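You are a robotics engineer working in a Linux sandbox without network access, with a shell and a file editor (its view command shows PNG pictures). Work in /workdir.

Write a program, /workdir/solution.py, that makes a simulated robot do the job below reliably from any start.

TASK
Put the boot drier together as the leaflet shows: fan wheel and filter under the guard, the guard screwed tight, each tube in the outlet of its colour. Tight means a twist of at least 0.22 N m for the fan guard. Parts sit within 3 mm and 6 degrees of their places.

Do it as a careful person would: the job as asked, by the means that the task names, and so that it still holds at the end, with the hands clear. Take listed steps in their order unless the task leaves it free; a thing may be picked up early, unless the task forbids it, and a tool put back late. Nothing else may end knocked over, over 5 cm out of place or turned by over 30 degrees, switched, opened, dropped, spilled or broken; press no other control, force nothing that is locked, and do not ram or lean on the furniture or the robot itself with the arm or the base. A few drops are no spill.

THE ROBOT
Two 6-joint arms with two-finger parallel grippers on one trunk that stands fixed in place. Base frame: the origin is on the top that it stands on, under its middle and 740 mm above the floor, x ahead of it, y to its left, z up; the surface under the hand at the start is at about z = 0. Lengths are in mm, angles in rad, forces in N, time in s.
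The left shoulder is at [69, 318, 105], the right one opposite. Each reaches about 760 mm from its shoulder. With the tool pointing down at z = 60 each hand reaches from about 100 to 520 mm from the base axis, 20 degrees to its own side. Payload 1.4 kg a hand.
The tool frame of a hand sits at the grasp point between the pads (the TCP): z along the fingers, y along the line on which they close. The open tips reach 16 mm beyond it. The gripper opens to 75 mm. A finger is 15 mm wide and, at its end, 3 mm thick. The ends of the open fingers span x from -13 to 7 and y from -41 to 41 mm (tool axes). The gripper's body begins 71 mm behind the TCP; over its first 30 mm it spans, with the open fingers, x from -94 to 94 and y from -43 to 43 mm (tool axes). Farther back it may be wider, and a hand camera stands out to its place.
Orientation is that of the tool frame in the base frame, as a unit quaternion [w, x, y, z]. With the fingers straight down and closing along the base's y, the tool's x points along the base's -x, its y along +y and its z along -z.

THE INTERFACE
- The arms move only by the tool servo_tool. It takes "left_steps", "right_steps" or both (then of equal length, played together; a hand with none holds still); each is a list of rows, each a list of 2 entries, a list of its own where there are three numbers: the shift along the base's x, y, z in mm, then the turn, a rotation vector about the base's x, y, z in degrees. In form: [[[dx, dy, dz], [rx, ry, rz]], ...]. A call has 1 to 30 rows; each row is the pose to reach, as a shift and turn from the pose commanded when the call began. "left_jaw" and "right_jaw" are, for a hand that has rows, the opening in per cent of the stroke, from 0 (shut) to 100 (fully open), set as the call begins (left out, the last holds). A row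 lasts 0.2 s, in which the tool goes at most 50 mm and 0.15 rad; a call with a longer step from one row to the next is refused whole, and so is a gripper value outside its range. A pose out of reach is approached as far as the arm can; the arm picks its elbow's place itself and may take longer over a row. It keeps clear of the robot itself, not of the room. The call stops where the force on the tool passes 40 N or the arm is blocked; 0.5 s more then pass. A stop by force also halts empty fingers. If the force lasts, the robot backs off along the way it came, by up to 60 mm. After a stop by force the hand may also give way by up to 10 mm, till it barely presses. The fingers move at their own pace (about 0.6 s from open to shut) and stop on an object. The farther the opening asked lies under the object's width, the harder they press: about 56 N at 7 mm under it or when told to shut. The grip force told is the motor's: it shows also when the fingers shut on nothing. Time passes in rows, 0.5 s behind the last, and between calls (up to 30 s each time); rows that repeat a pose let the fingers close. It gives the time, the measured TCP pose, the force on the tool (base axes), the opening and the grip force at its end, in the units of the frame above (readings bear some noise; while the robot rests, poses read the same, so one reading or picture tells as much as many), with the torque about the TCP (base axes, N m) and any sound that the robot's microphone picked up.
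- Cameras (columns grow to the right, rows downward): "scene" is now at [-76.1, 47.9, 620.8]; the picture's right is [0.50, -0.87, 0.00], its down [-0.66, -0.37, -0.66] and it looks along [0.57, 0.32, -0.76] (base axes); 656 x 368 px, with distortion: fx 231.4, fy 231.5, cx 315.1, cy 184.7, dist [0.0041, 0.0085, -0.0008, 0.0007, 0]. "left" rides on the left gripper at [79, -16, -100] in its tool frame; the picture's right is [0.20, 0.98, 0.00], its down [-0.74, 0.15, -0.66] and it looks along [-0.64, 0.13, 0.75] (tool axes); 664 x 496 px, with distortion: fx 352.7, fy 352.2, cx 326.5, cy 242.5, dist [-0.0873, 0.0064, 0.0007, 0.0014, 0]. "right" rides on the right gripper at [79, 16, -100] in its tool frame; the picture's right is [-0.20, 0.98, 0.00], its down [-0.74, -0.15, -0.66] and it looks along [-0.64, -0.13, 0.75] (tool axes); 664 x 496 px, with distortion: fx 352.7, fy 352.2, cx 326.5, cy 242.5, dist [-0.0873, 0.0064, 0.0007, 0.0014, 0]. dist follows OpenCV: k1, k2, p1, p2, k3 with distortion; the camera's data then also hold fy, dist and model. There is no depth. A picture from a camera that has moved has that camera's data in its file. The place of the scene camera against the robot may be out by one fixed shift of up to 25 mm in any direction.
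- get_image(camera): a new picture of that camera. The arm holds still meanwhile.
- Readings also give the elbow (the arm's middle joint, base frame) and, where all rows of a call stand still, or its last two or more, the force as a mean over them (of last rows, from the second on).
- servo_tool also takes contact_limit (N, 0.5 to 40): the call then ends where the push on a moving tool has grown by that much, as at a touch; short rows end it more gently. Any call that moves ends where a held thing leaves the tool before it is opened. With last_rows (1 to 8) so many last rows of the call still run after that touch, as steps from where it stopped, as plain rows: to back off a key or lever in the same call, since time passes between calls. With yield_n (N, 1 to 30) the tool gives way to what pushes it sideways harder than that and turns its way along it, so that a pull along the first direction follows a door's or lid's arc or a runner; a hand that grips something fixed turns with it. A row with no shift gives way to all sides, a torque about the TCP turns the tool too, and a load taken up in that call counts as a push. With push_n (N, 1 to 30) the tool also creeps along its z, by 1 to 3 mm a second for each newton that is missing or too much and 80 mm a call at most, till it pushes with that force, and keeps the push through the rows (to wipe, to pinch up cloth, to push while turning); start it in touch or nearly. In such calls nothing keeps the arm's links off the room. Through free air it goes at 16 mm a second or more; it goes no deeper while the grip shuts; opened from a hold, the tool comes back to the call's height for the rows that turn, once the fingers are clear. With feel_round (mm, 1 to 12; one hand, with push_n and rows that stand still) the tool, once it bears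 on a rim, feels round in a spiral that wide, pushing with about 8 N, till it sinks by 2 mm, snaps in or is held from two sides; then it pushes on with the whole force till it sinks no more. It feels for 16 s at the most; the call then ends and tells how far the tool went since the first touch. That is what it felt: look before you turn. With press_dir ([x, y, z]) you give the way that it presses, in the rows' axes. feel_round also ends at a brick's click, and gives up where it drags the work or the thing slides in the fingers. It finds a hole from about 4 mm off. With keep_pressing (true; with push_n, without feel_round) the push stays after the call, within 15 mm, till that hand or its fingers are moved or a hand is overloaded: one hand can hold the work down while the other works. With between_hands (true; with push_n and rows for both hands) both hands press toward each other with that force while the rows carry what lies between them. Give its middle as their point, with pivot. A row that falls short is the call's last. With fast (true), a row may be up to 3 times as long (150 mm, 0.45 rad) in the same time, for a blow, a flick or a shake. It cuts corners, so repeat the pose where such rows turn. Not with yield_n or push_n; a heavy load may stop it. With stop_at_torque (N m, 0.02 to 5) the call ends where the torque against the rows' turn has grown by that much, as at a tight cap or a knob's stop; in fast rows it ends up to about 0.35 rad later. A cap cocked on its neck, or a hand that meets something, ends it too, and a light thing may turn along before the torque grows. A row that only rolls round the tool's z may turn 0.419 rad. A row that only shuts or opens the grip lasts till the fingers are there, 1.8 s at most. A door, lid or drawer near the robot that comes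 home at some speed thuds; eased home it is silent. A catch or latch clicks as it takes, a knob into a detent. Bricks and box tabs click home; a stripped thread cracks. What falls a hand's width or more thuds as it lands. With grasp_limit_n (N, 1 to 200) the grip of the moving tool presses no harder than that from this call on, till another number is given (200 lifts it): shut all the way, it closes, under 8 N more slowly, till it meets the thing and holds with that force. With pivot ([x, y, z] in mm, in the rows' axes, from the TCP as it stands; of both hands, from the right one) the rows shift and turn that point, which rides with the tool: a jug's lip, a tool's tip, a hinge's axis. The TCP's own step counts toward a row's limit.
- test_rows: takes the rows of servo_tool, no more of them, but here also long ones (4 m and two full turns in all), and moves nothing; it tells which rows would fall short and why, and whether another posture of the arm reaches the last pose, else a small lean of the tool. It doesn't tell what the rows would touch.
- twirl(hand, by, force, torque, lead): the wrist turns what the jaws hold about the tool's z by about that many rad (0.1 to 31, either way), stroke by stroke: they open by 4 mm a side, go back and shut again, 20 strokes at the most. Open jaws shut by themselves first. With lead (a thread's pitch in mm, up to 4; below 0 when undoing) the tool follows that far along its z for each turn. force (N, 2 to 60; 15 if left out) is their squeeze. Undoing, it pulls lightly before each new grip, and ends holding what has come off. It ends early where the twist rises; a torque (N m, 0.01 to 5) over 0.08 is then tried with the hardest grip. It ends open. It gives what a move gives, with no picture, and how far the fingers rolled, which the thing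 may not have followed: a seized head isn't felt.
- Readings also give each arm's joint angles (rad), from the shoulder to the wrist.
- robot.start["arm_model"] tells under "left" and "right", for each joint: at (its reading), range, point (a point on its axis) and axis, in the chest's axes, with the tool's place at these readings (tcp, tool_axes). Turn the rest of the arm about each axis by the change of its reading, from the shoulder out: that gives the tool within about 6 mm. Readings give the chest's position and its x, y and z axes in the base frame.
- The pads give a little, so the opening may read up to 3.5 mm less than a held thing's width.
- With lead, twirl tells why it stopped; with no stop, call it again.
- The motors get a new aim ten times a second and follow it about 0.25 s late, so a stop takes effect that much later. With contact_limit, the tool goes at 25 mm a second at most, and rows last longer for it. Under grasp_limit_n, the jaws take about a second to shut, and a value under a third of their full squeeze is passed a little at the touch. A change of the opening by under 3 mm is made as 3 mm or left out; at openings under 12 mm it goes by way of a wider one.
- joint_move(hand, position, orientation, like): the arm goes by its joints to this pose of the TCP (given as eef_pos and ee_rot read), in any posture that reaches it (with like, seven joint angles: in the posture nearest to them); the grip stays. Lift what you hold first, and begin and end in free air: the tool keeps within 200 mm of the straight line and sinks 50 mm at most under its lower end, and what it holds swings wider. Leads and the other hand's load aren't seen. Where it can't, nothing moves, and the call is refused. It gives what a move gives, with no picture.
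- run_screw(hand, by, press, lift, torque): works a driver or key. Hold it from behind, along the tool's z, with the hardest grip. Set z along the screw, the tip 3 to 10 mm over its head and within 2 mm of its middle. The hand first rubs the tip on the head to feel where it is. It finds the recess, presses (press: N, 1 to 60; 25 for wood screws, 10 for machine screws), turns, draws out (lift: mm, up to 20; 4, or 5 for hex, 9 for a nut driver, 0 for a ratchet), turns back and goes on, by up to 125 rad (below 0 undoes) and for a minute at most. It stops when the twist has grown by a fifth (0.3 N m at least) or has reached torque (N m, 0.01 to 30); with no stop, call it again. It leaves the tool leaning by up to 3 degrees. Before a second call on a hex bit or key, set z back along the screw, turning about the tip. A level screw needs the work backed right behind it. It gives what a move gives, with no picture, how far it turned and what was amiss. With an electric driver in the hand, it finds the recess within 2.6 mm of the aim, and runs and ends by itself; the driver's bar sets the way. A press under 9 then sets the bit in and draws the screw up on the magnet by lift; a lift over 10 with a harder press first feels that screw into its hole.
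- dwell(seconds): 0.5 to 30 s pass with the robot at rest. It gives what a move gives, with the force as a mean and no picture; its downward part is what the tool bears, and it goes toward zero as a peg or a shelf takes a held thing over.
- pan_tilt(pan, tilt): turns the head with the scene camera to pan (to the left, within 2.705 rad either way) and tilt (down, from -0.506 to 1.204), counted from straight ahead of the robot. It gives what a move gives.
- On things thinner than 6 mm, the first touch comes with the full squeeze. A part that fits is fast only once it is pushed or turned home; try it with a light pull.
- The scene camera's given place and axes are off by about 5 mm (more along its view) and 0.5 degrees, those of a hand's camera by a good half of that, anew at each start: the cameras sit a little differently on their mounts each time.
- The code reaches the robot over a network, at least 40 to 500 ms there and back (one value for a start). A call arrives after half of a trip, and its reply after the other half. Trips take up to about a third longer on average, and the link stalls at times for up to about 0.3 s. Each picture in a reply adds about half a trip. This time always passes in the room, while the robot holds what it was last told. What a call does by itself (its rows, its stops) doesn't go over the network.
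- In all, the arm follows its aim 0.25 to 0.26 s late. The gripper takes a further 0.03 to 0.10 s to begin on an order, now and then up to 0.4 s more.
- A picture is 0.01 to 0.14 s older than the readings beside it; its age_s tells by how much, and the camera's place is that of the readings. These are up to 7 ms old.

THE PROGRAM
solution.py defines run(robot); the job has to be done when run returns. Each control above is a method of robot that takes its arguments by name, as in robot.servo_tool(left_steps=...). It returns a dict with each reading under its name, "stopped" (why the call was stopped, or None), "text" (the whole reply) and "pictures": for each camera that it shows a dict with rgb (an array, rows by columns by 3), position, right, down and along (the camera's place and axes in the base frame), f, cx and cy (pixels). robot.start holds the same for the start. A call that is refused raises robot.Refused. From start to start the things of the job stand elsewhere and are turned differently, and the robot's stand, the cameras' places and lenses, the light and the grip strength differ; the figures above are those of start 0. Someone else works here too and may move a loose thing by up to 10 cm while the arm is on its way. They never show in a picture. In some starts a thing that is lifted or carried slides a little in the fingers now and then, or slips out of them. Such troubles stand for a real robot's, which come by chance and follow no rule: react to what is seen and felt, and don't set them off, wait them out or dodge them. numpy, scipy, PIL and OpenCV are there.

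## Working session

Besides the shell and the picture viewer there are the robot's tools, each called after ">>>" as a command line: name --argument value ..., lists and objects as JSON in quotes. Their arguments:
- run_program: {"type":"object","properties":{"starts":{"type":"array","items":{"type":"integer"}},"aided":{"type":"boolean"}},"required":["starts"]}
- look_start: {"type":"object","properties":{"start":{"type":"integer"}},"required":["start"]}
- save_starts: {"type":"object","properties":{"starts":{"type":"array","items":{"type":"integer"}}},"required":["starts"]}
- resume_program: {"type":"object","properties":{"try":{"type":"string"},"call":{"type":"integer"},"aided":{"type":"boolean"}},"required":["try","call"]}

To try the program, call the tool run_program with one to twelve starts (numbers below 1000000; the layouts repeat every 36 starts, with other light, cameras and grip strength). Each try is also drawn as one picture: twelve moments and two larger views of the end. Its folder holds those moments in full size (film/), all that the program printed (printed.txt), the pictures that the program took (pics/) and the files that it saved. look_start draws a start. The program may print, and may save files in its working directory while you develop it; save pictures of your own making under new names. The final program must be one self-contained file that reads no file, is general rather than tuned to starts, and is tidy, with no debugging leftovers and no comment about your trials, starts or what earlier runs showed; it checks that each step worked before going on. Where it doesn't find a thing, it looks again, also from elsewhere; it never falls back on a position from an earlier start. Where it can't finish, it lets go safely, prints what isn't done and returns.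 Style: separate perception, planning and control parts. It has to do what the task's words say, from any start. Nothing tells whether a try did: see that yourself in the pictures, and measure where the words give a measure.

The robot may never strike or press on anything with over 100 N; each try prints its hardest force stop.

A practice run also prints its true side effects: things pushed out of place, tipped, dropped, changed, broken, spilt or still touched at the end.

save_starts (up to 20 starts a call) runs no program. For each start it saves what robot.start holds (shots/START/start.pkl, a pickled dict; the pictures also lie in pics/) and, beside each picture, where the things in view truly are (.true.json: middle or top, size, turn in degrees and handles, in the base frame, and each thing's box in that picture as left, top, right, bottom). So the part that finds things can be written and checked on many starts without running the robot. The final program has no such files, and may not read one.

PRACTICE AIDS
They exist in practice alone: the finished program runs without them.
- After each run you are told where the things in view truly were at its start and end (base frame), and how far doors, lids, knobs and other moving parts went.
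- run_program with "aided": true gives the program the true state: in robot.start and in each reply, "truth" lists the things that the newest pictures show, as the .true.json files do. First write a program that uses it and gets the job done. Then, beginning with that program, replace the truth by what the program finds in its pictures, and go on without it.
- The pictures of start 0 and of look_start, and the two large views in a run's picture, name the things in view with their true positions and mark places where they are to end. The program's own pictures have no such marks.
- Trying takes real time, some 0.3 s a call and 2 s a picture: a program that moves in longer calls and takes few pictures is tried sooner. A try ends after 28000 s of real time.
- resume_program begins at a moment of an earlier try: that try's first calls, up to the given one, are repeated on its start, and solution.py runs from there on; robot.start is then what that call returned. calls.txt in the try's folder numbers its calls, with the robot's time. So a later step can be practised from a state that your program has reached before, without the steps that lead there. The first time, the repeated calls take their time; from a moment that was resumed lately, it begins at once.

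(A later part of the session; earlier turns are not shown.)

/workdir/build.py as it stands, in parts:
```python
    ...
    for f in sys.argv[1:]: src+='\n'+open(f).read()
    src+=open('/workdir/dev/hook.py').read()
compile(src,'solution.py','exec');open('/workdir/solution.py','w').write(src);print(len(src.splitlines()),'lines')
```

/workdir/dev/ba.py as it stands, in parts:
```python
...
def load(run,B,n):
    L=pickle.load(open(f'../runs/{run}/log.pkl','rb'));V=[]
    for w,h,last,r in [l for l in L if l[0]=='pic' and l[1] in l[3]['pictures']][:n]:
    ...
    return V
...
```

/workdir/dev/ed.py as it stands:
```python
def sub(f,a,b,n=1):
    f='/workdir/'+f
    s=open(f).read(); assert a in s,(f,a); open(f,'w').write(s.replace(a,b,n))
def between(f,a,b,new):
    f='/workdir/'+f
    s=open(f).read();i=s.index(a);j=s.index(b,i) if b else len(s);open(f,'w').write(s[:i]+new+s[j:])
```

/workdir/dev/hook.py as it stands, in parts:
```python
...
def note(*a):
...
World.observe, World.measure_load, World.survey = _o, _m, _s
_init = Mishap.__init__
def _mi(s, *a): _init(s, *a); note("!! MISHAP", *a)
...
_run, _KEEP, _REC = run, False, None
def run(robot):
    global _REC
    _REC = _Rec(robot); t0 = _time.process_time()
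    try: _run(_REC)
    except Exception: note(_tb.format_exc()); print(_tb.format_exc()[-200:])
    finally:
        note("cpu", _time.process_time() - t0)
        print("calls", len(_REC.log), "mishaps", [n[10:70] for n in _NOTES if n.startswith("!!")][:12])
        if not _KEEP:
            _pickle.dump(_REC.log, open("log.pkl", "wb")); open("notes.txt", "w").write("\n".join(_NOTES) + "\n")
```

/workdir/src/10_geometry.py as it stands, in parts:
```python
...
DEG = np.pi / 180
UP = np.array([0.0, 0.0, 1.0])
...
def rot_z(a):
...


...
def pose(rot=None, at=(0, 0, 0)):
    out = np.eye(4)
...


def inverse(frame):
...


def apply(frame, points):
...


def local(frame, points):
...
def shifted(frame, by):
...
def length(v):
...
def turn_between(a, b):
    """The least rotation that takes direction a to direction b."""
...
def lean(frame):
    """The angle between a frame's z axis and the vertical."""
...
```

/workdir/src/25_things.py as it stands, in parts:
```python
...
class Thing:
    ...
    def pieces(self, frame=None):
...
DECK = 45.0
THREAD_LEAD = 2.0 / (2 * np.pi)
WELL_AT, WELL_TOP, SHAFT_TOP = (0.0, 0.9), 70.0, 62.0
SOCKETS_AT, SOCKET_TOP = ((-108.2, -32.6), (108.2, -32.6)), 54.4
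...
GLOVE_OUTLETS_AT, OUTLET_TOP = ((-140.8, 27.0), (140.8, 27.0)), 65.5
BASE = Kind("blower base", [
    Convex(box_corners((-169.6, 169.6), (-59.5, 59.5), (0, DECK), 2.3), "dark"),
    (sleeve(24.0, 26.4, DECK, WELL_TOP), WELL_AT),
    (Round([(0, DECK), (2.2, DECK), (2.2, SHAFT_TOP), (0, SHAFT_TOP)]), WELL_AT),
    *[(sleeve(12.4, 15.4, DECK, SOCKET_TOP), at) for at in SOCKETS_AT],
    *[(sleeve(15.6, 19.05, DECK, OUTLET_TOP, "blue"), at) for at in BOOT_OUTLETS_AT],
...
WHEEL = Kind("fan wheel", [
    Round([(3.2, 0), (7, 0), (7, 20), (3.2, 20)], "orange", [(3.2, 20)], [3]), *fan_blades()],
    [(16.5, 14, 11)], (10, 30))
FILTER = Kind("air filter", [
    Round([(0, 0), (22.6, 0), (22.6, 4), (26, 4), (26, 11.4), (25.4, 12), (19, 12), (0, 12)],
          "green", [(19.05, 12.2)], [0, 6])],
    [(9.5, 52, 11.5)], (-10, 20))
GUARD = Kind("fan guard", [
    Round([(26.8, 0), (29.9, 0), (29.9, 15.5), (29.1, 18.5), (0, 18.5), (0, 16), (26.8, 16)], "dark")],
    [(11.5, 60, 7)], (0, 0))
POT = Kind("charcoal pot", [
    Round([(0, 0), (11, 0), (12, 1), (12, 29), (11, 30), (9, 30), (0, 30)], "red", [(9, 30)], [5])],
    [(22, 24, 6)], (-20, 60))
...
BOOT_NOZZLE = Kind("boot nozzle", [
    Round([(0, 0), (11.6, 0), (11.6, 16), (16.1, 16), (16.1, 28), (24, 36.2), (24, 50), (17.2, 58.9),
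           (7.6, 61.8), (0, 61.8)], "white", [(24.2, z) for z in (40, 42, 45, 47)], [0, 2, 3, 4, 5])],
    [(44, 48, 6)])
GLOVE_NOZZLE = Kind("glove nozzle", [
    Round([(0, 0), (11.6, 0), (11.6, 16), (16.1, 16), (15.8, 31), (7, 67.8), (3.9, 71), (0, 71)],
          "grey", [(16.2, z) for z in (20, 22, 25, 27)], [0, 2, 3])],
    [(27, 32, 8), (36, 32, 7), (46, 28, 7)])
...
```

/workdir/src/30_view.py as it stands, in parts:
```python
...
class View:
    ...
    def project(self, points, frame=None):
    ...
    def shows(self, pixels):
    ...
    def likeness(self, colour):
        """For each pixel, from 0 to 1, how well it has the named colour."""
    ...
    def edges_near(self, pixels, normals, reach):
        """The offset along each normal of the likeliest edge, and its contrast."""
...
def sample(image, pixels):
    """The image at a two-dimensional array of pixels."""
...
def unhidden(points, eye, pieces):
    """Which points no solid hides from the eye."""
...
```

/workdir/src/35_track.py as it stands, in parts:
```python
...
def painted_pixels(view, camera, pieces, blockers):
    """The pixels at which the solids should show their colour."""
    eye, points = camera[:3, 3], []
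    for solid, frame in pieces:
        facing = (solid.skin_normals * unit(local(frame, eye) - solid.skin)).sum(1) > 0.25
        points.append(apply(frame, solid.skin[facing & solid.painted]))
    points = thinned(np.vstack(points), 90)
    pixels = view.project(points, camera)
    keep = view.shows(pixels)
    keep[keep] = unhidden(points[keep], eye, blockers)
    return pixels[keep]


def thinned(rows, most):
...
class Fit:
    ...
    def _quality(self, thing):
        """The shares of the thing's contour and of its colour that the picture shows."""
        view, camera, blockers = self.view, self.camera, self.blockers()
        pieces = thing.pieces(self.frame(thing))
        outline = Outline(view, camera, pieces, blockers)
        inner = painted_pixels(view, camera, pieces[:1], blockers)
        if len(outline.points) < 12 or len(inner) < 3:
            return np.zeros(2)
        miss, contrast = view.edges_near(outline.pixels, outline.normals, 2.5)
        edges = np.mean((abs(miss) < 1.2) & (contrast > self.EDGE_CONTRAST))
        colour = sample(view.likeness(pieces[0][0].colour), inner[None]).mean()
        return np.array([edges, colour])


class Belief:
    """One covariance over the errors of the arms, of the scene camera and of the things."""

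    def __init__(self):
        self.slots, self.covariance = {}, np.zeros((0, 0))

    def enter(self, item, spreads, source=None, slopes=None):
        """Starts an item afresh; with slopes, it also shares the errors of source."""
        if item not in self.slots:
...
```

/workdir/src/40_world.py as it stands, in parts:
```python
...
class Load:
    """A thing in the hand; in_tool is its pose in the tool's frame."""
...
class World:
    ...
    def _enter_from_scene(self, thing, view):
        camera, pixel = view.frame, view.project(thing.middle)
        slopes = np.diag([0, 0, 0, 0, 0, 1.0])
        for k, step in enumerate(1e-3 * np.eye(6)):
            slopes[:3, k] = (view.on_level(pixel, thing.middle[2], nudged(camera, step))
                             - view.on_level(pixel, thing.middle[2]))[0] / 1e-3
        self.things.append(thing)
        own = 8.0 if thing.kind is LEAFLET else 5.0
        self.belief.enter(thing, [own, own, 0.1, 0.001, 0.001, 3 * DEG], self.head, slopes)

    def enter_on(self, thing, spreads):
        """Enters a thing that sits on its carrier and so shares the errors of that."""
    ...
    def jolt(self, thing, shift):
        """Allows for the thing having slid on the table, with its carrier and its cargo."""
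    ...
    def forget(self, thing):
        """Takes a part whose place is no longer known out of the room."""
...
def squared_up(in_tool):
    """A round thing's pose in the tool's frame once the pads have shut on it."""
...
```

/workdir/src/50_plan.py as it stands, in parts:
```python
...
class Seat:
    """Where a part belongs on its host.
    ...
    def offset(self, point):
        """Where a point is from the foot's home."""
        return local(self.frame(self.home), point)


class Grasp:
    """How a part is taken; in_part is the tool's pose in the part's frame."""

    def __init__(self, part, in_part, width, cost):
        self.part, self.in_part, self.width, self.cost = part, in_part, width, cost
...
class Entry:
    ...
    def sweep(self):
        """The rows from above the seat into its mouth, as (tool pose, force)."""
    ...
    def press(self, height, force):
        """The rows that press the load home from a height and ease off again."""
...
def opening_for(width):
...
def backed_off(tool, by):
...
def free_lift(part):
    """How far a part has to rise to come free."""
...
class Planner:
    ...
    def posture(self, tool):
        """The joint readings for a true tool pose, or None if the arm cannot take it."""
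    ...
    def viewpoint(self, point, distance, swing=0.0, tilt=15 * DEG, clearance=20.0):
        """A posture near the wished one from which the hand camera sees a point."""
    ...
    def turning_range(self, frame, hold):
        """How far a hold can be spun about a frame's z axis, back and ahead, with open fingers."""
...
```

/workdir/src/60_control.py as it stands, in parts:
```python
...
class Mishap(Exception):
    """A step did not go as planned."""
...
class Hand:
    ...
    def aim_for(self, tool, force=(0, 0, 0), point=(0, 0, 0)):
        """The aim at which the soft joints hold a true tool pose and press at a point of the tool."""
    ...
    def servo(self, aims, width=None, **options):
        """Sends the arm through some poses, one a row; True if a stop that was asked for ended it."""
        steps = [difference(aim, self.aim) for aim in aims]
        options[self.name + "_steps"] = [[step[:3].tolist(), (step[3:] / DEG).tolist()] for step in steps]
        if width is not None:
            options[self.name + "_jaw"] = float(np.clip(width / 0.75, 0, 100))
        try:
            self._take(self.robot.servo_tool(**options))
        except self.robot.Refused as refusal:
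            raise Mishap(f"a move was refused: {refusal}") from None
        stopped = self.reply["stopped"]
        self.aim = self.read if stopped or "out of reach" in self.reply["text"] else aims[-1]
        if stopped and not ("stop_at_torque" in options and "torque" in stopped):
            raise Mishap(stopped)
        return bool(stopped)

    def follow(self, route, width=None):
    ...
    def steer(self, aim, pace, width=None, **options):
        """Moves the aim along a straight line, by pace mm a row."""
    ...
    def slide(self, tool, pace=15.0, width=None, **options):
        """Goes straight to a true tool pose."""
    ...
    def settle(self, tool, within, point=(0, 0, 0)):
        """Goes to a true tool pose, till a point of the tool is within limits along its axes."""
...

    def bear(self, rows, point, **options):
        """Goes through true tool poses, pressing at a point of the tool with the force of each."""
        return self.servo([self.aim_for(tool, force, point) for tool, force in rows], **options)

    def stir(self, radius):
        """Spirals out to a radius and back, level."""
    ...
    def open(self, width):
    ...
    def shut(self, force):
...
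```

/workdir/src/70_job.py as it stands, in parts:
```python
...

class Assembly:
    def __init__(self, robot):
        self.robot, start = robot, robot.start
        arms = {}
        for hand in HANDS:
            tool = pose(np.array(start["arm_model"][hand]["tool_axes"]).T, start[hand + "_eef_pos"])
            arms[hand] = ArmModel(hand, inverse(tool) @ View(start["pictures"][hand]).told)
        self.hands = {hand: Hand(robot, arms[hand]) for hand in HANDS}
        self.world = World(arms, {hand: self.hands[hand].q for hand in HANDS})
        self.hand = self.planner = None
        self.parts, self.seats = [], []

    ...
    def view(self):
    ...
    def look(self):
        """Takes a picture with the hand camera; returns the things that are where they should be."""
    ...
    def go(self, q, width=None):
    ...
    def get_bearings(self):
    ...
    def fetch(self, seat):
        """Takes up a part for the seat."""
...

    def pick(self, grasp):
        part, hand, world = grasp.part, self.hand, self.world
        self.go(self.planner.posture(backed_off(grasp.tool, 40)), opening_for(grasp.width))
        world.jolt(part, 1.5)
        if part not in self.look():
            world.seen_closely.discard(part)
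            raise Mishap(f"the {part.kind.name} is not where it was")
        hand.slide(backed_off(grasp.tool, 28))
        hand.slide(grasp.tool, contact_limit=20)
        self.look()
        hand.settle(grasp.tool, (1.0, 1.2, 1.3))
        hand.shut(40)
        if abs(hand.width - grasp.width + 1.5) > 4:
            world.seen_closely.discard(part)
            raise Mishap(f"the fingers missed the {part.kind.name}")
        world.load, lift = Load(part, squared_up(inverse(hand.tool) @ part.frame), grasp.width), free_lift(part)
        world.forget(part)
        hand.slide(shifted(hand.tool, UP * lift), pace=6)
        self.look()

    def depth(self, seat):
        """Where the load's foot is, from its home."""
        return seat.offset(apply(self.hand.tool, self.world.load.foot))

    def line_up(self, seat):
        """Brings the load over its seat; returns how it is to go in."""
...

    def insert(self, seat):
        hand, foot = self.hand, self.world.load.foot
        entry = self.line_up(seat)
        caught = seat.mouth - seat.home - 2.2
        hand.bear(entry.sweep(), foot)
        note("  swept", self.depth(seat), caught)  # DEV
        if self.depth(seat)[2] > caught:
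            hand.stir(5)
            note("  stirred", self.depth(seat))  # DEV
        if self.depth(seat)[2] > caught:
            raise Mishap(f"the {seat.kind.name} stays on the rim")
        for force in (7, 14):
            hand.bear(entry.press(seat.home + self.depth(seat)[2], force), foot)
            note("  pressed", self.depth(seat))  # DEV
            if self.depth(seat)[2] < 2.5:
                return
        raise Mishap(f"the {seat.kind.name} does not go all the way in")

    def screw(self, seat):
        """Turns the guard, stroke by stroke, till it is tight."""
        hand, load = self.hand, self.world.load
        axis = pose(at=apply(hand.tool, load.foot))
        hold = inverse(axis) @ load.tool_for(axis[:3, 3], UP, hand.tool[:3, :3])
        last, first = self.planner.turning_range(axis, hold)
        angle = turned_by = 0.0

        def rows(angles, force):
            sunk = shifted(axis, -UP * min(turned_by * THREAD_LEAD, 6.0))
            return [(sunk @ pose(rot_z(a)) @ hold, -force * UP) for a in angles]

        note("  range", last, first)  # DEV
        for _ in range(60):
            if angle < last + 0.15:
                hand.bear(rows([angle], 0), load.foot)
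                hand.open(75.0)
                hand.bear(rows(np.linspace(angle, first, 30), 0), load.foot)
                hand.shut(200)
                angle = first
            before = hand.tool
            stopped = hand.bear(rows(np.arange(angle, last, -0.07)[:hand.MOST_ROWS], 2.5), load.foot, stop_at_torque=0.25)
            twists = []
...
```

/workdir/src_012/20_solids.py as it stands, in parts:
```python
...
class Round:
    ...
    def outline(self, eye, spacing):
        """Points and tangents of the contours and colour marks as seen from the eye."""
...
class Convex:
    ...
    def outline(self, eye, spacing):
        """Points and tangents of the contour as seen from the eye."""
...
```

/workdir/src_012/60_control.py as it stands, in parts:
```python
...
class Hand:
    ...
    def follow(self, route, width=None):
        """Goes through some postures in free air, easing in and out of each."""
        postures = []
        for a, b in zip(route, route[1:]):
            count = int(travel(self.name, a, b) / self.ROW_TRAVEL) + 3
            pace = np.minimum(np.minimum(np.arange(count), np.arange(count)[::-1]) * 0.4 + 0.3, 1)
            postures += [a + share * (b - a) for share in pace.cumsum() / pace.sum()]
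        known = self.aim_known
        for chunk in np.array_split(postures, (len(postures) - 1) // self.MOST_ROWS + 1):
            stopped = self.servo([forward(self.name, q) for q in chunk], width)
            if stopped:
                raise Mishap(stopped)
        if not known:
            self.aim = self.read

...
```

View /workdir/pics/a.png

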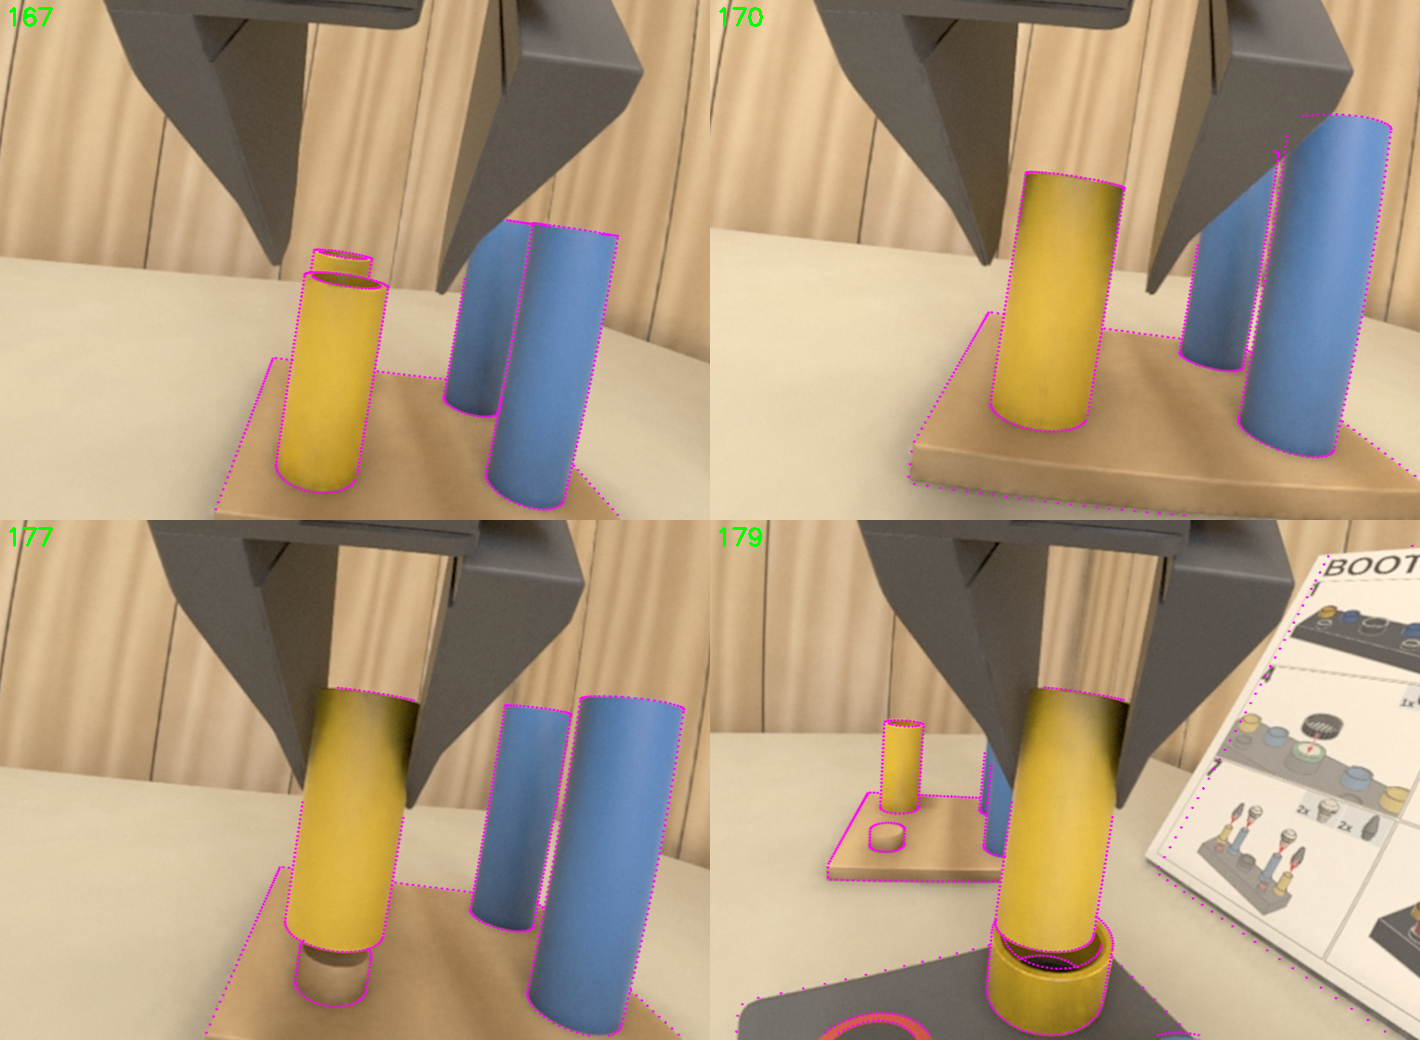

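```bash
cd /workdir/dev && cat > e4.py <<'E'
from ed import *
sub('src/35_track.py','''    points = thinned(np.vstack(points), 90)
    pixels = view.project(points, camera)
    keep = view.shows(pixels)
    keep[keep] = unhidden(points[keep], eye, blockers)
    return pixels[keep]
''','''    points = np.vstack(points)
    points = thinned(points[view.shows(view.project(points, camera))], 90)
    return view.project(points[unhidden(points, eye, blockers)], camera)
''')
between('src/35_track.py','''        inner = painted_pixels(view, camera, pieces[:1], blockers)
        if len(outline.points) < 12''','class Belief','''        if len(outline.points) < 12:
            return np.zeros(2)
        miss, contrast = view.edges_near(outline.pixels, outline.normals, 2.5)
        edges = np.mean((abs(miss) < 1.2) & (contrast > self.EDGE_CONTRAST))
        colours = []
        for solid, frame in pieces if thing.kind is BASE else pieces[:1]:
            inner = painted_pixels(view, camera, [(solid, frame)], blockers) if solid.colour else []
            if len(inner) >= 3:
                colours.append(sample(view.likeness(solid.colour), inner[None]).mean())
        return np.array([edges, np.mean(colours or [0])])


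''')
sub('src/50_plan.py','''        return local(self.frame(self.home), point)
''','''        return local(self.frame(self.home), point)

    def holds(self, part):
        """Whether the part is in the seat; a guard may still be up on its thread."""
        offset, slack = self.offset(part.foot), 4.5 if part.kind is GUARD else 2.5
        return length(offset[:2]) < 2.5 and offset[2] < slack and lean(part.frame) < 4.5 * DEG
''')
between('src/70_job.py','    def pick(self, grasp):','    def depth(','''    def grip(self, grasp):
        """Shuts the fingers on a part; returns how they hold it."""
        part, hand, world = grasp.part, self.hand, self.world
        self.go(self.planner.posture(backed_off(grasp.tool, 40)), opening_for(grasp.width))
        world.jolt(part, 1.5)
        if part not in self.look():
            world.seen_closely.discard(part)
            raise Mishap(f"the {part.kind.name} is not where it was")
        hand.slide(backed_off(grasp.tool, 28))
        hand.slide(grasp.tool, contact_limit=20)
        self.look()
        hand.settle(grasp.tool, (1.0, 1.2, 1.3))
        hand.shut(40)
        if abs(hand.width - grasp.width + 1.5) > 4:
            world.seen_closely.discard(part)
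            raise Mishap(f"the fingers missed the {part.kind.name}")
        return Load(part, squared_up(inverse(hand.tool) @ part.frame), grasp.width)

    def pick(self, grasp):
        self.world.load, lift = self.grip(grasp), free_lift(grasp.part)
        self.world.forget(grasp.part)
        self.hand.slide(shifted(self.hand.tool, UP * lift), pace=6)
        self.look()

''')
between('src/70_job.py','    def insert(self, seat):','def run(robot)','''    def insert(self, seat):
        hand, foot = self.hand, self.world.load.foot
        entry = self.line_up(seat)
        hand.bear(entry.sweep(), foot)
        note("  swept", self.depth(seat), _true(self, seat))  # DEV
        if self.depth(seat)[2] > seat.mouth - seat.home - 2.2:
            hand.stir(5)
            note("  stirred", self.depth(seat), _true(self, seat))  # DEV
        if self.depth(seat)[2] > max(seat.mouth - seat.home - 2.2, 5.0):
            raise Mishap(f"the {seat.kind.name} stays on the rim")
        for force in (7, 12):
            hand.bear(entry.press(seat.home + self.depth(seat)[2], force), foot)
            note("  pressed", self.depth(seat), _true(self, seat))  # DEV
            if self.depth(seat)[2] < 2.5:
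                return
            hand.stir(3)
            note("  stirred", self.depth(seat), _true(self, seat))  # DEV

    def let_go(self, part):
        """Opens the fingers and draws them back from a part."""
        hand = self.hand
        hand.open(hand.width + (6 if part.kind is WHEEL else 15))
        hand.slide(shifted(hand.tool, 20 * UP) if part.kind is WHEEL else backed_off(hand.tool, 30), pace=8)

    def inspect(self, part):
        """Looks at a part from one side after another till a picture shows it."""
        for swing in (0, 45, -45):
            self.go(self.planner.viewpoint(part.middle, 185, swing * DEG, 5 * DEG, 12), 75.0)
            if part in self.look():
                return True
        self.world.seen_closely.discard(part)
        return False

    def leave(self, seat):
        """Leaves the load in its seat, and checks that it sits there."""
        world, part = self.world, self.world.load.thing
        world.load, part.frame, part.carrier = None, seat.frame(seat.home), seat.host
        world.jolt(seat.host, 1.5)
        world.enter_on(part, [0.8, 0.8, 2.0, 2 * DEG, 2 * DEG, 0])
        self.let_go(part)
        seen = self.inspect(part)
        note("  placed", seen, seat.offset(part.foot), lean(part.frame) / DEG, _true(self, seat))  # DEV
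        if not (seen and seat.holds(part)):
            raise Mishap(f"the {seat.kind.name} does not sit in its place")
        seat.part = part

    def tighten(self, seat):
        """Turns the guard a little at a time, with new grips between, till the twist stays up."""
        hand, guard = self.hand, seat.part
        grasp = self.planner.grasp(guard, seat)
        if grasp is None:
            raise Mishap("the hand cannot get at the fan guard")
        foot = self.grip(grasp).foot
        axis = pose(at=guard.foot)
        hold = pose(turn_between(guard.axis, UP)) @ inverse(axis) @ grasp.tool
        last, first = self.planner.turning_range(axis, hold)
        angle = wound = 0.0

        def rows(angles, force):
            sunk = shifted(axis, -UP * min(wound * THREAD_LEAD, 6.0))
            return [(sunk @ pose(rot_z(a)) @ hold, -force * UP) for a in angles]

        note("  range", last, first)  # DEV
        twists = [0.0, 0.0]
        while min(twists[-2:]) < self.TIGHT and wound < 28:
            step = 0.025 if twists[-1] > 0.35 else 0.14 if wound > 10 else 0.42
            if angle - step < last:
                hand.steer(hand.read, 6)
                hand.open(75.0)
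                hand.bear(rows(np.linspace(angle, first, 30), 0), foot)
                hand.shut(40)
                angle = first
            hand.bear(rows(np.linspace(angle, angle - step, int(step / 0.11) + 2)[1:], 2.5), foot)
            angle, wound = angle - step, wound + step
            twists.append(hand.twist)
        note("  wound", wound, twists[-8:], max(twists[:-8] or [0]), _true(self, seat))  # DEV
        hand.steer(hand.read, 6)
        guard.frame = seat.frame(GUARD_TIGHT)
        self.world.jolt(guard, 8.0)
        self.world.enter_on(guard, [0.3, 0.3, 2.5, DEG, DEG, 0])
        self.let_go(guard)
        seen = self.inspect(guard)
        note("  tightened", seen, seat.offset(guard.foot), lean(guard.frame) / DEG, _true(self, seat))  # DEV
        if min(twists[-2:]) < self.TIGHT:
            raise Mishap("the fan guard does not get tight")

    def recover(self):
        hand, world = self.hand, self.world
        if world.load and hand.width < world.load.width - 9:
            world.load.thing.frame, world.load = hand.tool @ world.load.in_tool, None
        hand.steer(hand.read, 8)
        if not world.load:
            hand.open(hand.width + 10)
        hand.slide(shifted(hand.tool, 25 * UP), 6)
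        world.jolt(world.base, 3.0)

    def persist(self, step, seat):
        for _ in range(5):
            try:
                return step(seat)
            except Mishap:
                self.recover()
        raise Mishap("gave up")

    def put_in(self, seat):
        if not self.world.load:
            self.fetch(seat)
        self.insert(seat)
        self.leave(seat)

    def fill(self, seat):
        self.seats.append(seat)
        self.persist(self.put_in, seat)
        if seat.kind is GUARD:
            self.persist(self.tighten, seat)
        return seat.part

    def run(self):
        self.get_bearings()
        base = self.world.base
        self.fill(Seat(WHEEL, base, WELL_AT, WELL_TOP, SHAFT_TOP, DECK, 0))
        self.fill(Seat(FILTER, base, WELL_AT, WELL_TOP, WELL_TOP, WELL_TOP - 4, 3 * DEG))
        self.fill(Seat(GUARD, base, WELL_AT, WELL_TOP + 8, WELL_TOP + 8, GUARD_LOOSE, -3 * DEG))
        for at in SOCKETS_AT:
            self.fill(Seat(POT, base, at, SOCKET_TOP, SOCKET_TOP, DECK, 8 * DEG))
        tubes = [self.fill(Seat(kind, base, at, OUTLET_TOP, OUTLET_TOP, DECK, 8 * DEG))
                 for kind, places in ((GLOVE_TUBE, GLOVE_OUTLETS_AT), (BOOT_TUBE, BOOT_OUTLETS_AT)) for at in places]
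        for tube in tubes:
            top = tube.kind.height
            self.fill(Seat(GLOVE_NOZZLE if tube.kind is GLOVE_TUBE else BOOT_NOZZLE, tube, (0, 0),
                           top, top, top - 16, 8 * DEG, top / 30))


''')
sub('src/70_job.py','class Assembly:\n','class Assembly:\n    TIGHT = 0.55  # N m, with room for the friction in the reading\n\n')
sub('src/25_things.py','THREAD_LEAD = 2.0 / (2 * np.pi)','THREAD_LEAD, GUARD_LOOSE, GUARD_TIGHT = 2.0 / (2 * np.pi), 67.3, 61.5')
sub('src/40_world.py','''        self.things.append(thing)
        self.belief.enter(thing, spreads, thing.carrier''','''        if thing not in self.things:
            self.things.append(thing)
        self.belief.enter(thing, spreads, thing.carrier''')
sub('src/60_control.py','''        """Sends the arm through some poses, one a row; True if a stop that was asked for ended it."""''','''        """Sends the arm through some poses, one a row."""''')
sub('src/60_control.py','''        if stopped and not ("stop_at_torque" in options and "torque" in stopped):
            raise Mishap(stopped)
        return bool(stopped)
''','''        if stopped:
            raise Mishap(stopped)
''')
sub('src/60_control.py','''    def bear(self, rows, point, **options):''','''    def bear(self, rows, point):''')
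sub('src/60_control.py','''        return self.servo([self.aim_for(tool, force, point) for tool, force in rows], **options)''','''        self.servo([self.aim_for(tool, force, point) for tool, force in rows])''')
sub('dev/hook.py','_init = Mishap','''def _true(job, seat):
    T = [t for t in _REC.log[-1][2].get("truth", []) if t["name"] == seat.kind.name]
    if not T: return ""
    want = apply(seat.frame(seat.home), UP * seat.kind.height / 2)
    t = min(T, key=lambda t: length(t["centre"] - want))
    return f"T{np.array(t['centre'] - want)} {t['tilt']}"
_init = Mishap''')
E
python e4.py && cd .. && python build.py && python dev/replay.py 018_start4 3 5 7 9 notes | head -20; ls runs/018_start4/pics | head -20
```

```text
2025 lines
calls 10 mishaps []
2 servo 8r [-110.3  119.9  -43.9]  t 6.00 p [291.4, -177.8, 176.8] F [3.4, 1.5, 3.1] Tz -0.04 w 75.10 g 0.00 
3 pic right
    cam [-2.2 -1.4 -0.1] [-2.2  1.5  0.1] blba:1.4[-2.2  4.3 -0. ] botu:1.8[-0.7  4.2 -0. ] aifi:1.7[-2.5  6.3 -0. ] chpo:1.6[-0.2  5.7  0. ] fagu:1.8[-2.2  4.1  0. ]
4 pic scene
    unfound ['nozzle holder']
5 servo 9r [ 17.7   9.2 -22. ]  t 10.20 p [307.9, -168.1, 157.0] F [0.1, 1.3, 0.6] Tz -0.03 w 75.10 g 0.10 
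6 pic right
    cam [-1.7 -0.7  1.8] [-0.3 -0.  -0. ] blba:1.3[-1.6 -2.1 -0. ] gltu:1.7[-1.7 -1.4  0. ] gltu:1.5[-2.5 -2.   0.1]
7 pic scene
    unfound ['nozzle holder']
8 servo 15r [57.1 14.9 -2.5]  t 15.00 p [364.2, -152.0, 152.9] F [-0.2, 0.4, -1.3] Tz 0.06 w 75.10 g 0.10 
9 pic right
    cam [ 0.7  0.  -0.2] [0.1 0.3 0.3] blba:1.2 aifi:1.8 chpo:1.7 fagu:1.8
cpu 8.19
000_left.json
000_left.png
000_right.json
000_right.png
000_scene.json
000_scene.png
004_right.json
004_right.png
005_scene.json
005_scene.png
007_right.json
007_right.png
008_scene.json
008_scene.png
010_right.json
010_right.png
011_scene.json
011_scene.png
013_right.json
013_right.png
```

>>> run_program --starts '[0,13,18,22,27,7]' --aided true

```text
start 0: the program ran to its end; ended at 583 s after 333 calls; force stops 0; side effects: airer nozzle2 is still touched; picture: runs/019_start0/film.png
truly, at the start (base frame, mm): fan wheel middle [381.0, 386.0, 10.0], turned -122.0 degrees; air filter middle [333.0, 331.0, 6.0], turned -120.0 degrees; charcoal pot middle [343.0, 433.0, 15.0], turned -97.0 degrees; charcoal pot middle [234.0, 355.0, 15.0], turned -172.0 degrees; glove tube middle [547.0, 583.0, 45.0], turned -95.0 degrees; glove nozzle middle [265.0, 28.0, 42.0], turned -115.0 degrees; boot tube middle [626.0, 576.0, 60.0], turned -95.0 degrees; boot nozzle middle [337.0, -6.0, 37.0], turned -115.0 degrees; boot tube middle [620.0, 506.0, 60.0], turned -95.0 degrees; boot nozzle middle [307.0, -69.0, 37.0], turned -115.0 degrees; glove tube middle [541.0, 513.0, 45.0], turned -95.0 degrees; glove nozzle middle [235.0, -35.0, 42.0], turned -115.0 degrees; fan guard middle [257.0, 274.0, 10.0], turned -127.0 degrees; nozzle holder middle [286.0, -21.0, 11.0], turned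 -115.0 degrees; tube board middle [583.0, 544.0, 11.0], turned -95.0 degrees
truly, at the end (base frame, mm): air filter middle [432.0, 233.0, 72.0], turned -155.0 degrees; charcoal pot middle [484.0, 333.0, 60.0], turned -117.0 degrees; charcoal pot middle [331.0, 180.0, 60.0], turned 145.0 degrees; glove tube middle [350.0, 116.0, 80.0], turned -154.0 degrees; glove nozzle middle [549.0, 314.0, 135.0], turned -55.0 degrees; boot tube middle [396.0, 160.0, 95.0], turned -142.0 degrees; boot nozzle middle [337.0, -6.0, 37.0], turned -115.0 degrees; boot tube middle [504.0, 269.0, 95.0], turned -115.0 degrees; boot nozzle middle [505.0, 269.0, 212.0], turned -55.0 degrees; glove tube middle [549.0, 314.0, 80.0], turned -117.0 degrees; glove nozzle middle [350.0, 116.0, 135.0], turned -85.0 degrees; fan guard middle [431.0, 233.0, 71.0], turned -144.0 degrees; blower base middle [431.0, 233.0, 35.0], turned -135.0 degrees; leaflet middle [722.0, 123.0, 133.0], turned -153.0 degrees; nozzle holder middle [285.0, -20.0, 11.0], turned -115.0 degrees; tube board middle [583.0, 544.0, 11.0], turned -95.0 degrees
tion.py", line 1939, in fill
    self.persist(self.put_in, seat)
    ~~~~~~~~~~~~^^^^^^^^^^^^^^^^^^^
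  File "solution.py", line 1929, in persist
    raise Mishap("gave up")
<run_path>.Mishap: gave up

calls 334 mishaps ['the blower base is not where it was', 'the glove nozzle is not in the fingers as it should be', 'the boot nozzle is not in the fingers as it should be', 'the boot nozzle is not in the fingers as it should be', 'the boot nozzle is not in the fingers as it should be', 'the boot nozzle is not in the fingers as it should be', 'the boot nozzle is not in the fingers as it should be', 'gave up']

start 13: the program ran to its end; ended at 130 s after 78 calls; force stops 0; side effects: none; picture: runs/019_start13/film.png
truly, at the start (base frame, mm): fan wheel middle [402.0, 382.0, 10.0], turned -159.0 degrees; air filter middle [370.0, 280.0, 6.0], turned -131.0 degrees; charcoal pot middle [567.0, 403.0, 15.0], turned -146.0 degrees; charcoal pot middle [296.0, 307.0, 15.0], turned -163.0 degrees; glove tube middle [774.0, 444.0, 45.0], turned -155.0 degrees; glove nozzle middle [148.0, 81.0, 42.0], turned -123.0 degrees; boot tube middle [808.0, 371.0, 60.0], turned -155.0 degrees; boot nozzle middle [215.0, 37.0, 37.0], turned -123.0 degrees; boot tube middle [744.0, 342.0, 60.0], turned -155.0 degrees; boot nozzle middle [176.0, -21.0, 37.0], turned -123.0 degrees; glove tube middle [710.0, 414.0, 45.0], turned -155.0 degrees; glove nozzle middle [109.0, 23.0, 42.0], turned -123.0 degrees; fan guard middle [293.0, 217.0, 10.0], turned -128.0 degrees; nozzle holder middle [162.0, 30.0, 11.0], turned -123.0 degrees; leaflet middle [701.0, 31.0, 133.0], turned -137.0 degrees
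truly, at the end (base frame, mm): air filter middle [467.0, 198.0, 72.0], turned -143.0 degrees; charcoal pot middle [567.0, 403.0, 15.0], turned -146.0 degrees; charcoal pot middle [296.0, 307.0, 15.0], turned -163.0 degrees; glove tube middle [774.0, 444.0, 45.0], turned -155.0 degrees; glove nozzle middle [148.0, 81.0, 42.0], turned -123.0 degrees; boot nozzle middle [215.0, 37.0, 37.0], turned -123.0 degrees; boot tube middle [744.0, 342.0, 60.0], turned -155.0 degrees; boot nozzle middle [176.0, -21.0, 37.0], turned -123.0 degrees; glove tube middle [710.0, 414.0, 45.0], turned -155.0 degrees; glove nozzle middle [109.0, 23.0, 42.0], turned -123.0 degrees; fan guard middle [467.0, 198.0, 77.0], turned -120.0 degrees; blower base middle [467.0, 198.0, 35.0], turned -135.0 degrees; leaflet middle [701.0, 31.0, 133.0], turned -137.0 degrees; tube board middle [759.0, 393.0, 11.0], turned -155.0 degrees; nozzle holder middle [162.0, 30.0, 11.0], turned -123.0 degrees
m_for(tool), pace, width, **options)
               ~~~~~~~~~~~~^^^^^^
  File "solution.py", line 1618, in aim_for
    raise Mishap("a pose is out of reach")
<run_path>.Mishap: a pose is out of reach

calls 79 mishaps ['the fan guard is not where it was', 'the arm finds no free way', 'a pose is out of reach']

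start 18: the program ran to its end; ended at 190 s after 102 calls; force stops 0; side effects: none; picture: runs/019_start18/film.png
truly, at the start (base frame, mm): fan wheel middle [321.0, 386.0, 10.0], turned -122.0 degrees; air filter middle [342.0, 295.0, 6.0], turned -133.0 degrees; charcoal pot middle [429.0, 442.0, 15.0], turned -131.0 degrees; charcoal pot middle [254.0, 196.0, 15.0], turned -130.0 degrees; glove tube middle [525.0, 587.0, 45.0], turned -107.0 degrees; glove nozzle middle [111.0, 178.0, 42.0], turned -141.0 degrees; boot tube middle [602.0, 563.0, 60.0], turned -107.0 degrees; boot nozzle middle [162.0, 116.0, 37.0], turned -141.0 degrees; boot nozzle middle [107.0, 72.0, 37.0], turned -141.0 degrees; glove tube middle [505.0, 520.0, 45.0], turned -107.0 degrees; glove nozzle middle [57.0, 134.0, 42.0], turned -141.0 degrees; fan guard middle [238.0, 285.0, 10.0], turned -157.0 degrees; blower base middle [431.0, 233.0, 35.0], turned -135.0 degrees; tube board middle [553.0, 542.0, 11.0], turned -107.0 degrees; leaflet middle [610.0, 9.0, 133.0], turned -155.0 degrees; nozzle holder middle [109.0, 125.0, 11.0], turned -141.0 degrees
truly, at the end (base frame, mm): air filter middle [431.0, 233.0, 72.0], turned -137.0 degrees; charcoal pot middle [429.0, 442.0, 15.0], turned -131.0 degrees; charcoal pot middle [254.0, 196.0, 15.0], turned -130.0 degrees; glove nozzle middle [111.0, 178.0, 42.0], turned -141.0 degrees; boot tube middle [602.0, 563.0, 60.0], turned -107.0 degrees; boot nozzle middle [162.0, 116.0, 37.0], turned -141.0 degrees; boot tube middle [581.0, 496.0, 60.0], turned -107.0 degrees; boot nozzle middle [107.0, 72.0, 37.0], turned -141.0 degrees; glove tube middle [505.0, 520.0, 45.0], turned -107.0 degrees; glove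 nozzle middle [57.0, 134.0, 42.0], turned -141.0 degrees; fan guard middle [431.0, 233.0, 77.0], turned 127.0 degrees; blower base middle [431.0, 233.0, 35.0], turned -135.0 degrees; leaflet middle [610.0, 9.0, 133.0], turned -155.0 degrees; tube board middle [553.0, 542.0, 11.0], turned -107.0 degrees
on.py", line 1941, in fill
    self.persist(self.tighten, seat)
    ~~~~~~~~~~~~^^^^^^^^^^^^^^^^^^^^
  File "solution.py", line 1929, in persist
    raise Mishap("gave up")
<run_path>.Mishap: gave up

calls 103 mishaps ['the fan wheel is not where it was', 'the arm finds no free way', 'the arm finds no free way', 'the arm finds no free way', 'the arm finds no free way', 'the arm finds no free way', 'gave up']

start 22: the program ran to its end; ended at 154 s after 79 calls; force stops 0; side effects: none; picture: runs/019_start22/film.png
truly, at the start (base frame, mm): fan wheel middle [346.0, 403.0, 10.0], turned -108.0 degrees; air filter middle [356.0, 308.0, 6.0], turned -138.0 degrees; charcoal pot middle [460.0, 415.0, 15.0], turned -117.0 degrees; charcoal pot middle [301.0, 238.0, 15.0], turned -127.0 degrees; glove tube middle [745.0, 476.0, 45.0], turned -152.0 degrees; glove nozzle middle [107.0, 149.0, 42.0], turned -131.0 degrees; boot tube middle [782.0, 405.0, 60.0], turned -152.0 degrees; boot nozzle middle [166.0, 96.0, 37.0], turned -131.0 degrees; boot tube middle [720.0, 372.0, 60.0], turned -152.0 degrees; boot nozzle middle [120.0, 43.0, 37.0], turned -131.0 degrees; glove tube middle [683.0, 443.0, 45.0], turned -152.0 degrees; glove nozzle middle [60.0, 96.0, 42.0], turned -131.0 degrees; fan guard middle [256.0, 297.0, 10.0], turned -136.0 degrees; leaflet middle [567.0, 39.0, 133.0], turned -131.0 degrees
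truly, at the end (base frame, mm): air filter middle [432.0, 233.0, 72.0], turned -133.0 degrees; charcoal pot middle [460.0, 415.0, 15.0], turned -117.0 degrees; charcoal pot middle [301.0, 238.0, 15.0], turned -127.0 degrees; glove tube middle [745.0, 476.0, 45.0], turned -152.0 degrees; glove nozzle middle [107.0, 149.0, 42.0], turned -131.0 degrees; boot nozzle middle [166.0, 96.0, 37.0], turned -131.0 degrees; boot nozzle middle [120.0, 43.0, 37.0], turned -131.0 degrees; glove tube middle [683.0, 443.0, 45.0], turned -152.0 degrees; glove nozzle middle [60.0, 96.0, 42.0], turned -131.0 degrees; fan guard middle [431.0, 233.0, 77.0], turned -146.0 degrees; blower base middle [431.0, 233.0, 35.0], turned -135.0 degrees; leaflet middle [567.0, 39.0, 133.0], turned -131.0 degrees; tube board middle [733.0, 424.0, 11.0], turned -152.0 degrees; nozzle holder middle [113.0, 96.0, 11.0], turned -131.0 degrees
m_for(tool), pace, width, **options)
               ~~~~~~~~~~~~^^^^^^
  File "solution.py", line 1618, in aim_for
    raise Mishap("a pose is out of reach")
<run_path>.Mishap: a pose is out of reach

calls 80 mishaps ['the arm finds no free way', 'the arm finds no free way', 'the arm finds no free way', 'the arm finds no free way', 'a pose is out of reach']

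start 27: the program ran to its end; ended at 562 s after 322 calls; force stops 0; side effects: airer nozzle3 is still touched; picture: runs/019_start27/film.png
truly, at the start (base frame, mm): fan wheel middle [244.0, -264.0, 10.0], turned -75.0 degrees; air filter middle [335.0, -298.0, 6.0], turned -24.0 degrees; charcoal pot middle [184.0, -207.0, 15.0], turned -11.0 degrees; charcoal pot middle [554.0, -358.0, 15.0], turned -60.0 degrees; glove tube middle [77.0, -90.0, 45.0], turned -40.0 degrees; glove nozzle middle [650.0, -380.0, 42.0], turned -80.0 degrees; boot tube middle [129.0, -28.0, 60.0], turned -40.0 degrees; boot nozzle middle [729.0, -366.0, 37.0], turned -80.0 degrees; boot tube middle [182.0, -73.0, 60.0], turned -40.0 degrees; boot nozzle middle [741.0, -435.0, 37.0], turned -80.0 degrees; glove tube middle [131.0, -135.0, 45.0], turned -40.0 degrees; glove nozzle middle [662.0, -449.0, 42.0], turned -80.0 degrees; fan guard middle [369.0, -395.0, 10.0], turned -61.0 degrees; leaflet middle [563.0, 36.0, 133.0], turned -42.0 degrees
truly, at the end (base frame, mm): air filter middle [404.0, -205.0, 72.0], turned -7.0 degrees; charcoal pot middle [456.0, -305.0, 60.0], turned -11.0 degrees; charcoal pot middle [303.0, -152.0, 60.0], turned -19.0 degrees; glove tube middle [322.0, -88.0, 80.0], turned -75.0 degrees; boot tube middle [367.0, -133.0, 95.0], turned -85.0 degrees; boot tube middle [476.0, -241.0, 95.0], turned -95.0 degrees; glove tube middle [520.0, -286.0, 80.0], turned -84.0 degrees; glove nozzle middle [323.0, -84.0, 182.0], turned -35.0 degrees; fan guard middle [403.0, -205.0, 71.0], turned -47.0 degrees; blower base middle [403.0, -205.0, 35.0], turned -45.0 degrees; tube board middle [130.0, -82.0, 11.0], turned -40.0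 degrees; leaflet middle [563.0, 36.0, 133.0], turned -42.0 degrees
tion.py", line 1939, in fill
    self.persist(self.put_in, seat)
    ~~~~~~~~~~~~^^^^^^^^^^^^^^^^^^^
  File "solution.py", line 1929, in persist
    raise Mishap("gave up")
<run_path>.Mishap: gave up

calls 323 mishaps ['the fan guard is not where it was', 'the glove nozzle is not where it was', 'the arm finds no free way', 'the glove nozzle is not in the fingers as it should be', 'the glove nozzle is not in the fingers as it should be', 'the glove nozzle is not in the fingers as it should be', 'gave up']

start 7: the program ran to its end; ended at 139 s after 88 calls; force stops 0; side effects: none; picture: runs/019_start7/film.png
truly, at the start (base frame, mm): fan wheel middle [217.0, -98.0, 10.0], turned -38.0 degrees; air filter middle [289.0, -225.0, 6.0], turned -40.0 degrees; charcoal pot middle [194.0, -200.0, 15.0], turned -85.0 degrees; charcoal pot middle [422.0, -293.0, 15.0], turned -19.0 degrees; glove tube middle [96.0, 36.0, 45.0], turned -36.0 degrees; glove nozzle middle [611.0, -403.0, 42.0], turned -7.0 degrees; boot tube middle [143.0, 100.0, 60.0], turned -36.0 degrees; boot nozzle middle [621.0, -323.0, 37.0], turned -7.0 degrees; boot tube middle [200.0, 59.0, 60.0], turned -36.0 degrees; boot nozzle middle [691.0, -332.0, 37.0], turned -7.0 degrees; glove tube middle [152.0, -6.0, 45.0], turned -36.0 degrees; glove nozzle middle [681.0, -411.0, 42.0], turned -7.0 degrees; fan guard middle [351.0, -314.0, 10.0], turned -34.0 degrees; blower base middle [403.0, -134.0, 35.0], turned -45.0 degrees; nozzle holder middle [651.0, -367.0, 11.0], turned -7.0 degrees; tube board middle [148.0, 47.0, 11.0], turned -36.0 degrees
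truly, at the end (base frame, mm): air filter middle [404.0, -134.0, 72.0], turned -37.0 degrees; charcoal pot middle [194.0, -200.0, 15.0], turned -85.0 degrees; charcoal pot middle [422.0, -293.0, 15.0], turned -19.0 degrees; glove tube middle [96.0, 36.0, 45.0], turned -36.0 degrees; glove nozzle middle [611.0, -403.0, 42.0], turned -7.0 degrees; boot tube middle [143.0, 100.0, 60.0], turned -36.0 degrees; boot nozzle middle [621.0, -323.0, 37.0], turned -7.0 degrees; boot tube middle [200.0, 59.0, 60.0], turned -36.0 degrees; boot nozzle middle [691.0, -332.0, 37.0], turned -7.0 degrees; glove tube middle [152.0, -6.0, 45.0], turned -36.0 degrees; glove nozzle middle [681.0, -411.0, 42.0], turned -7.0 degrees; fan guard middle [403.0, -134.0, 77.0], turned -11.0 degrees; blower base middle [403.0, -134.0, 35.0], turned -45.0 degrees; leaflet middle [698.0, -4.0, 133.0], turned -39.0 degrees; tube board middle [148.0, 47.0, 11.0], turned -36.0 degrees; nozzle holder middle [651.0, -367.0, 11.0], turned -7.0 degrees
on.py", line 1941, in fill
    self.persist(self.tighten, seat)
    ~~~~~~~~~~~~^^^^^^^^^^^^^^^^^^^^
  File "solution.py", line 1929, in persist
    raise Mishap("gave up")
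<run_path>.Mishap: gave up

calls 89 mishaps ['the arm finds no free way', 'the arm finds no free way', 'the arm finds no free way', 'the arm finds no free way', 'the arm finds no free way', 'gave up']
```

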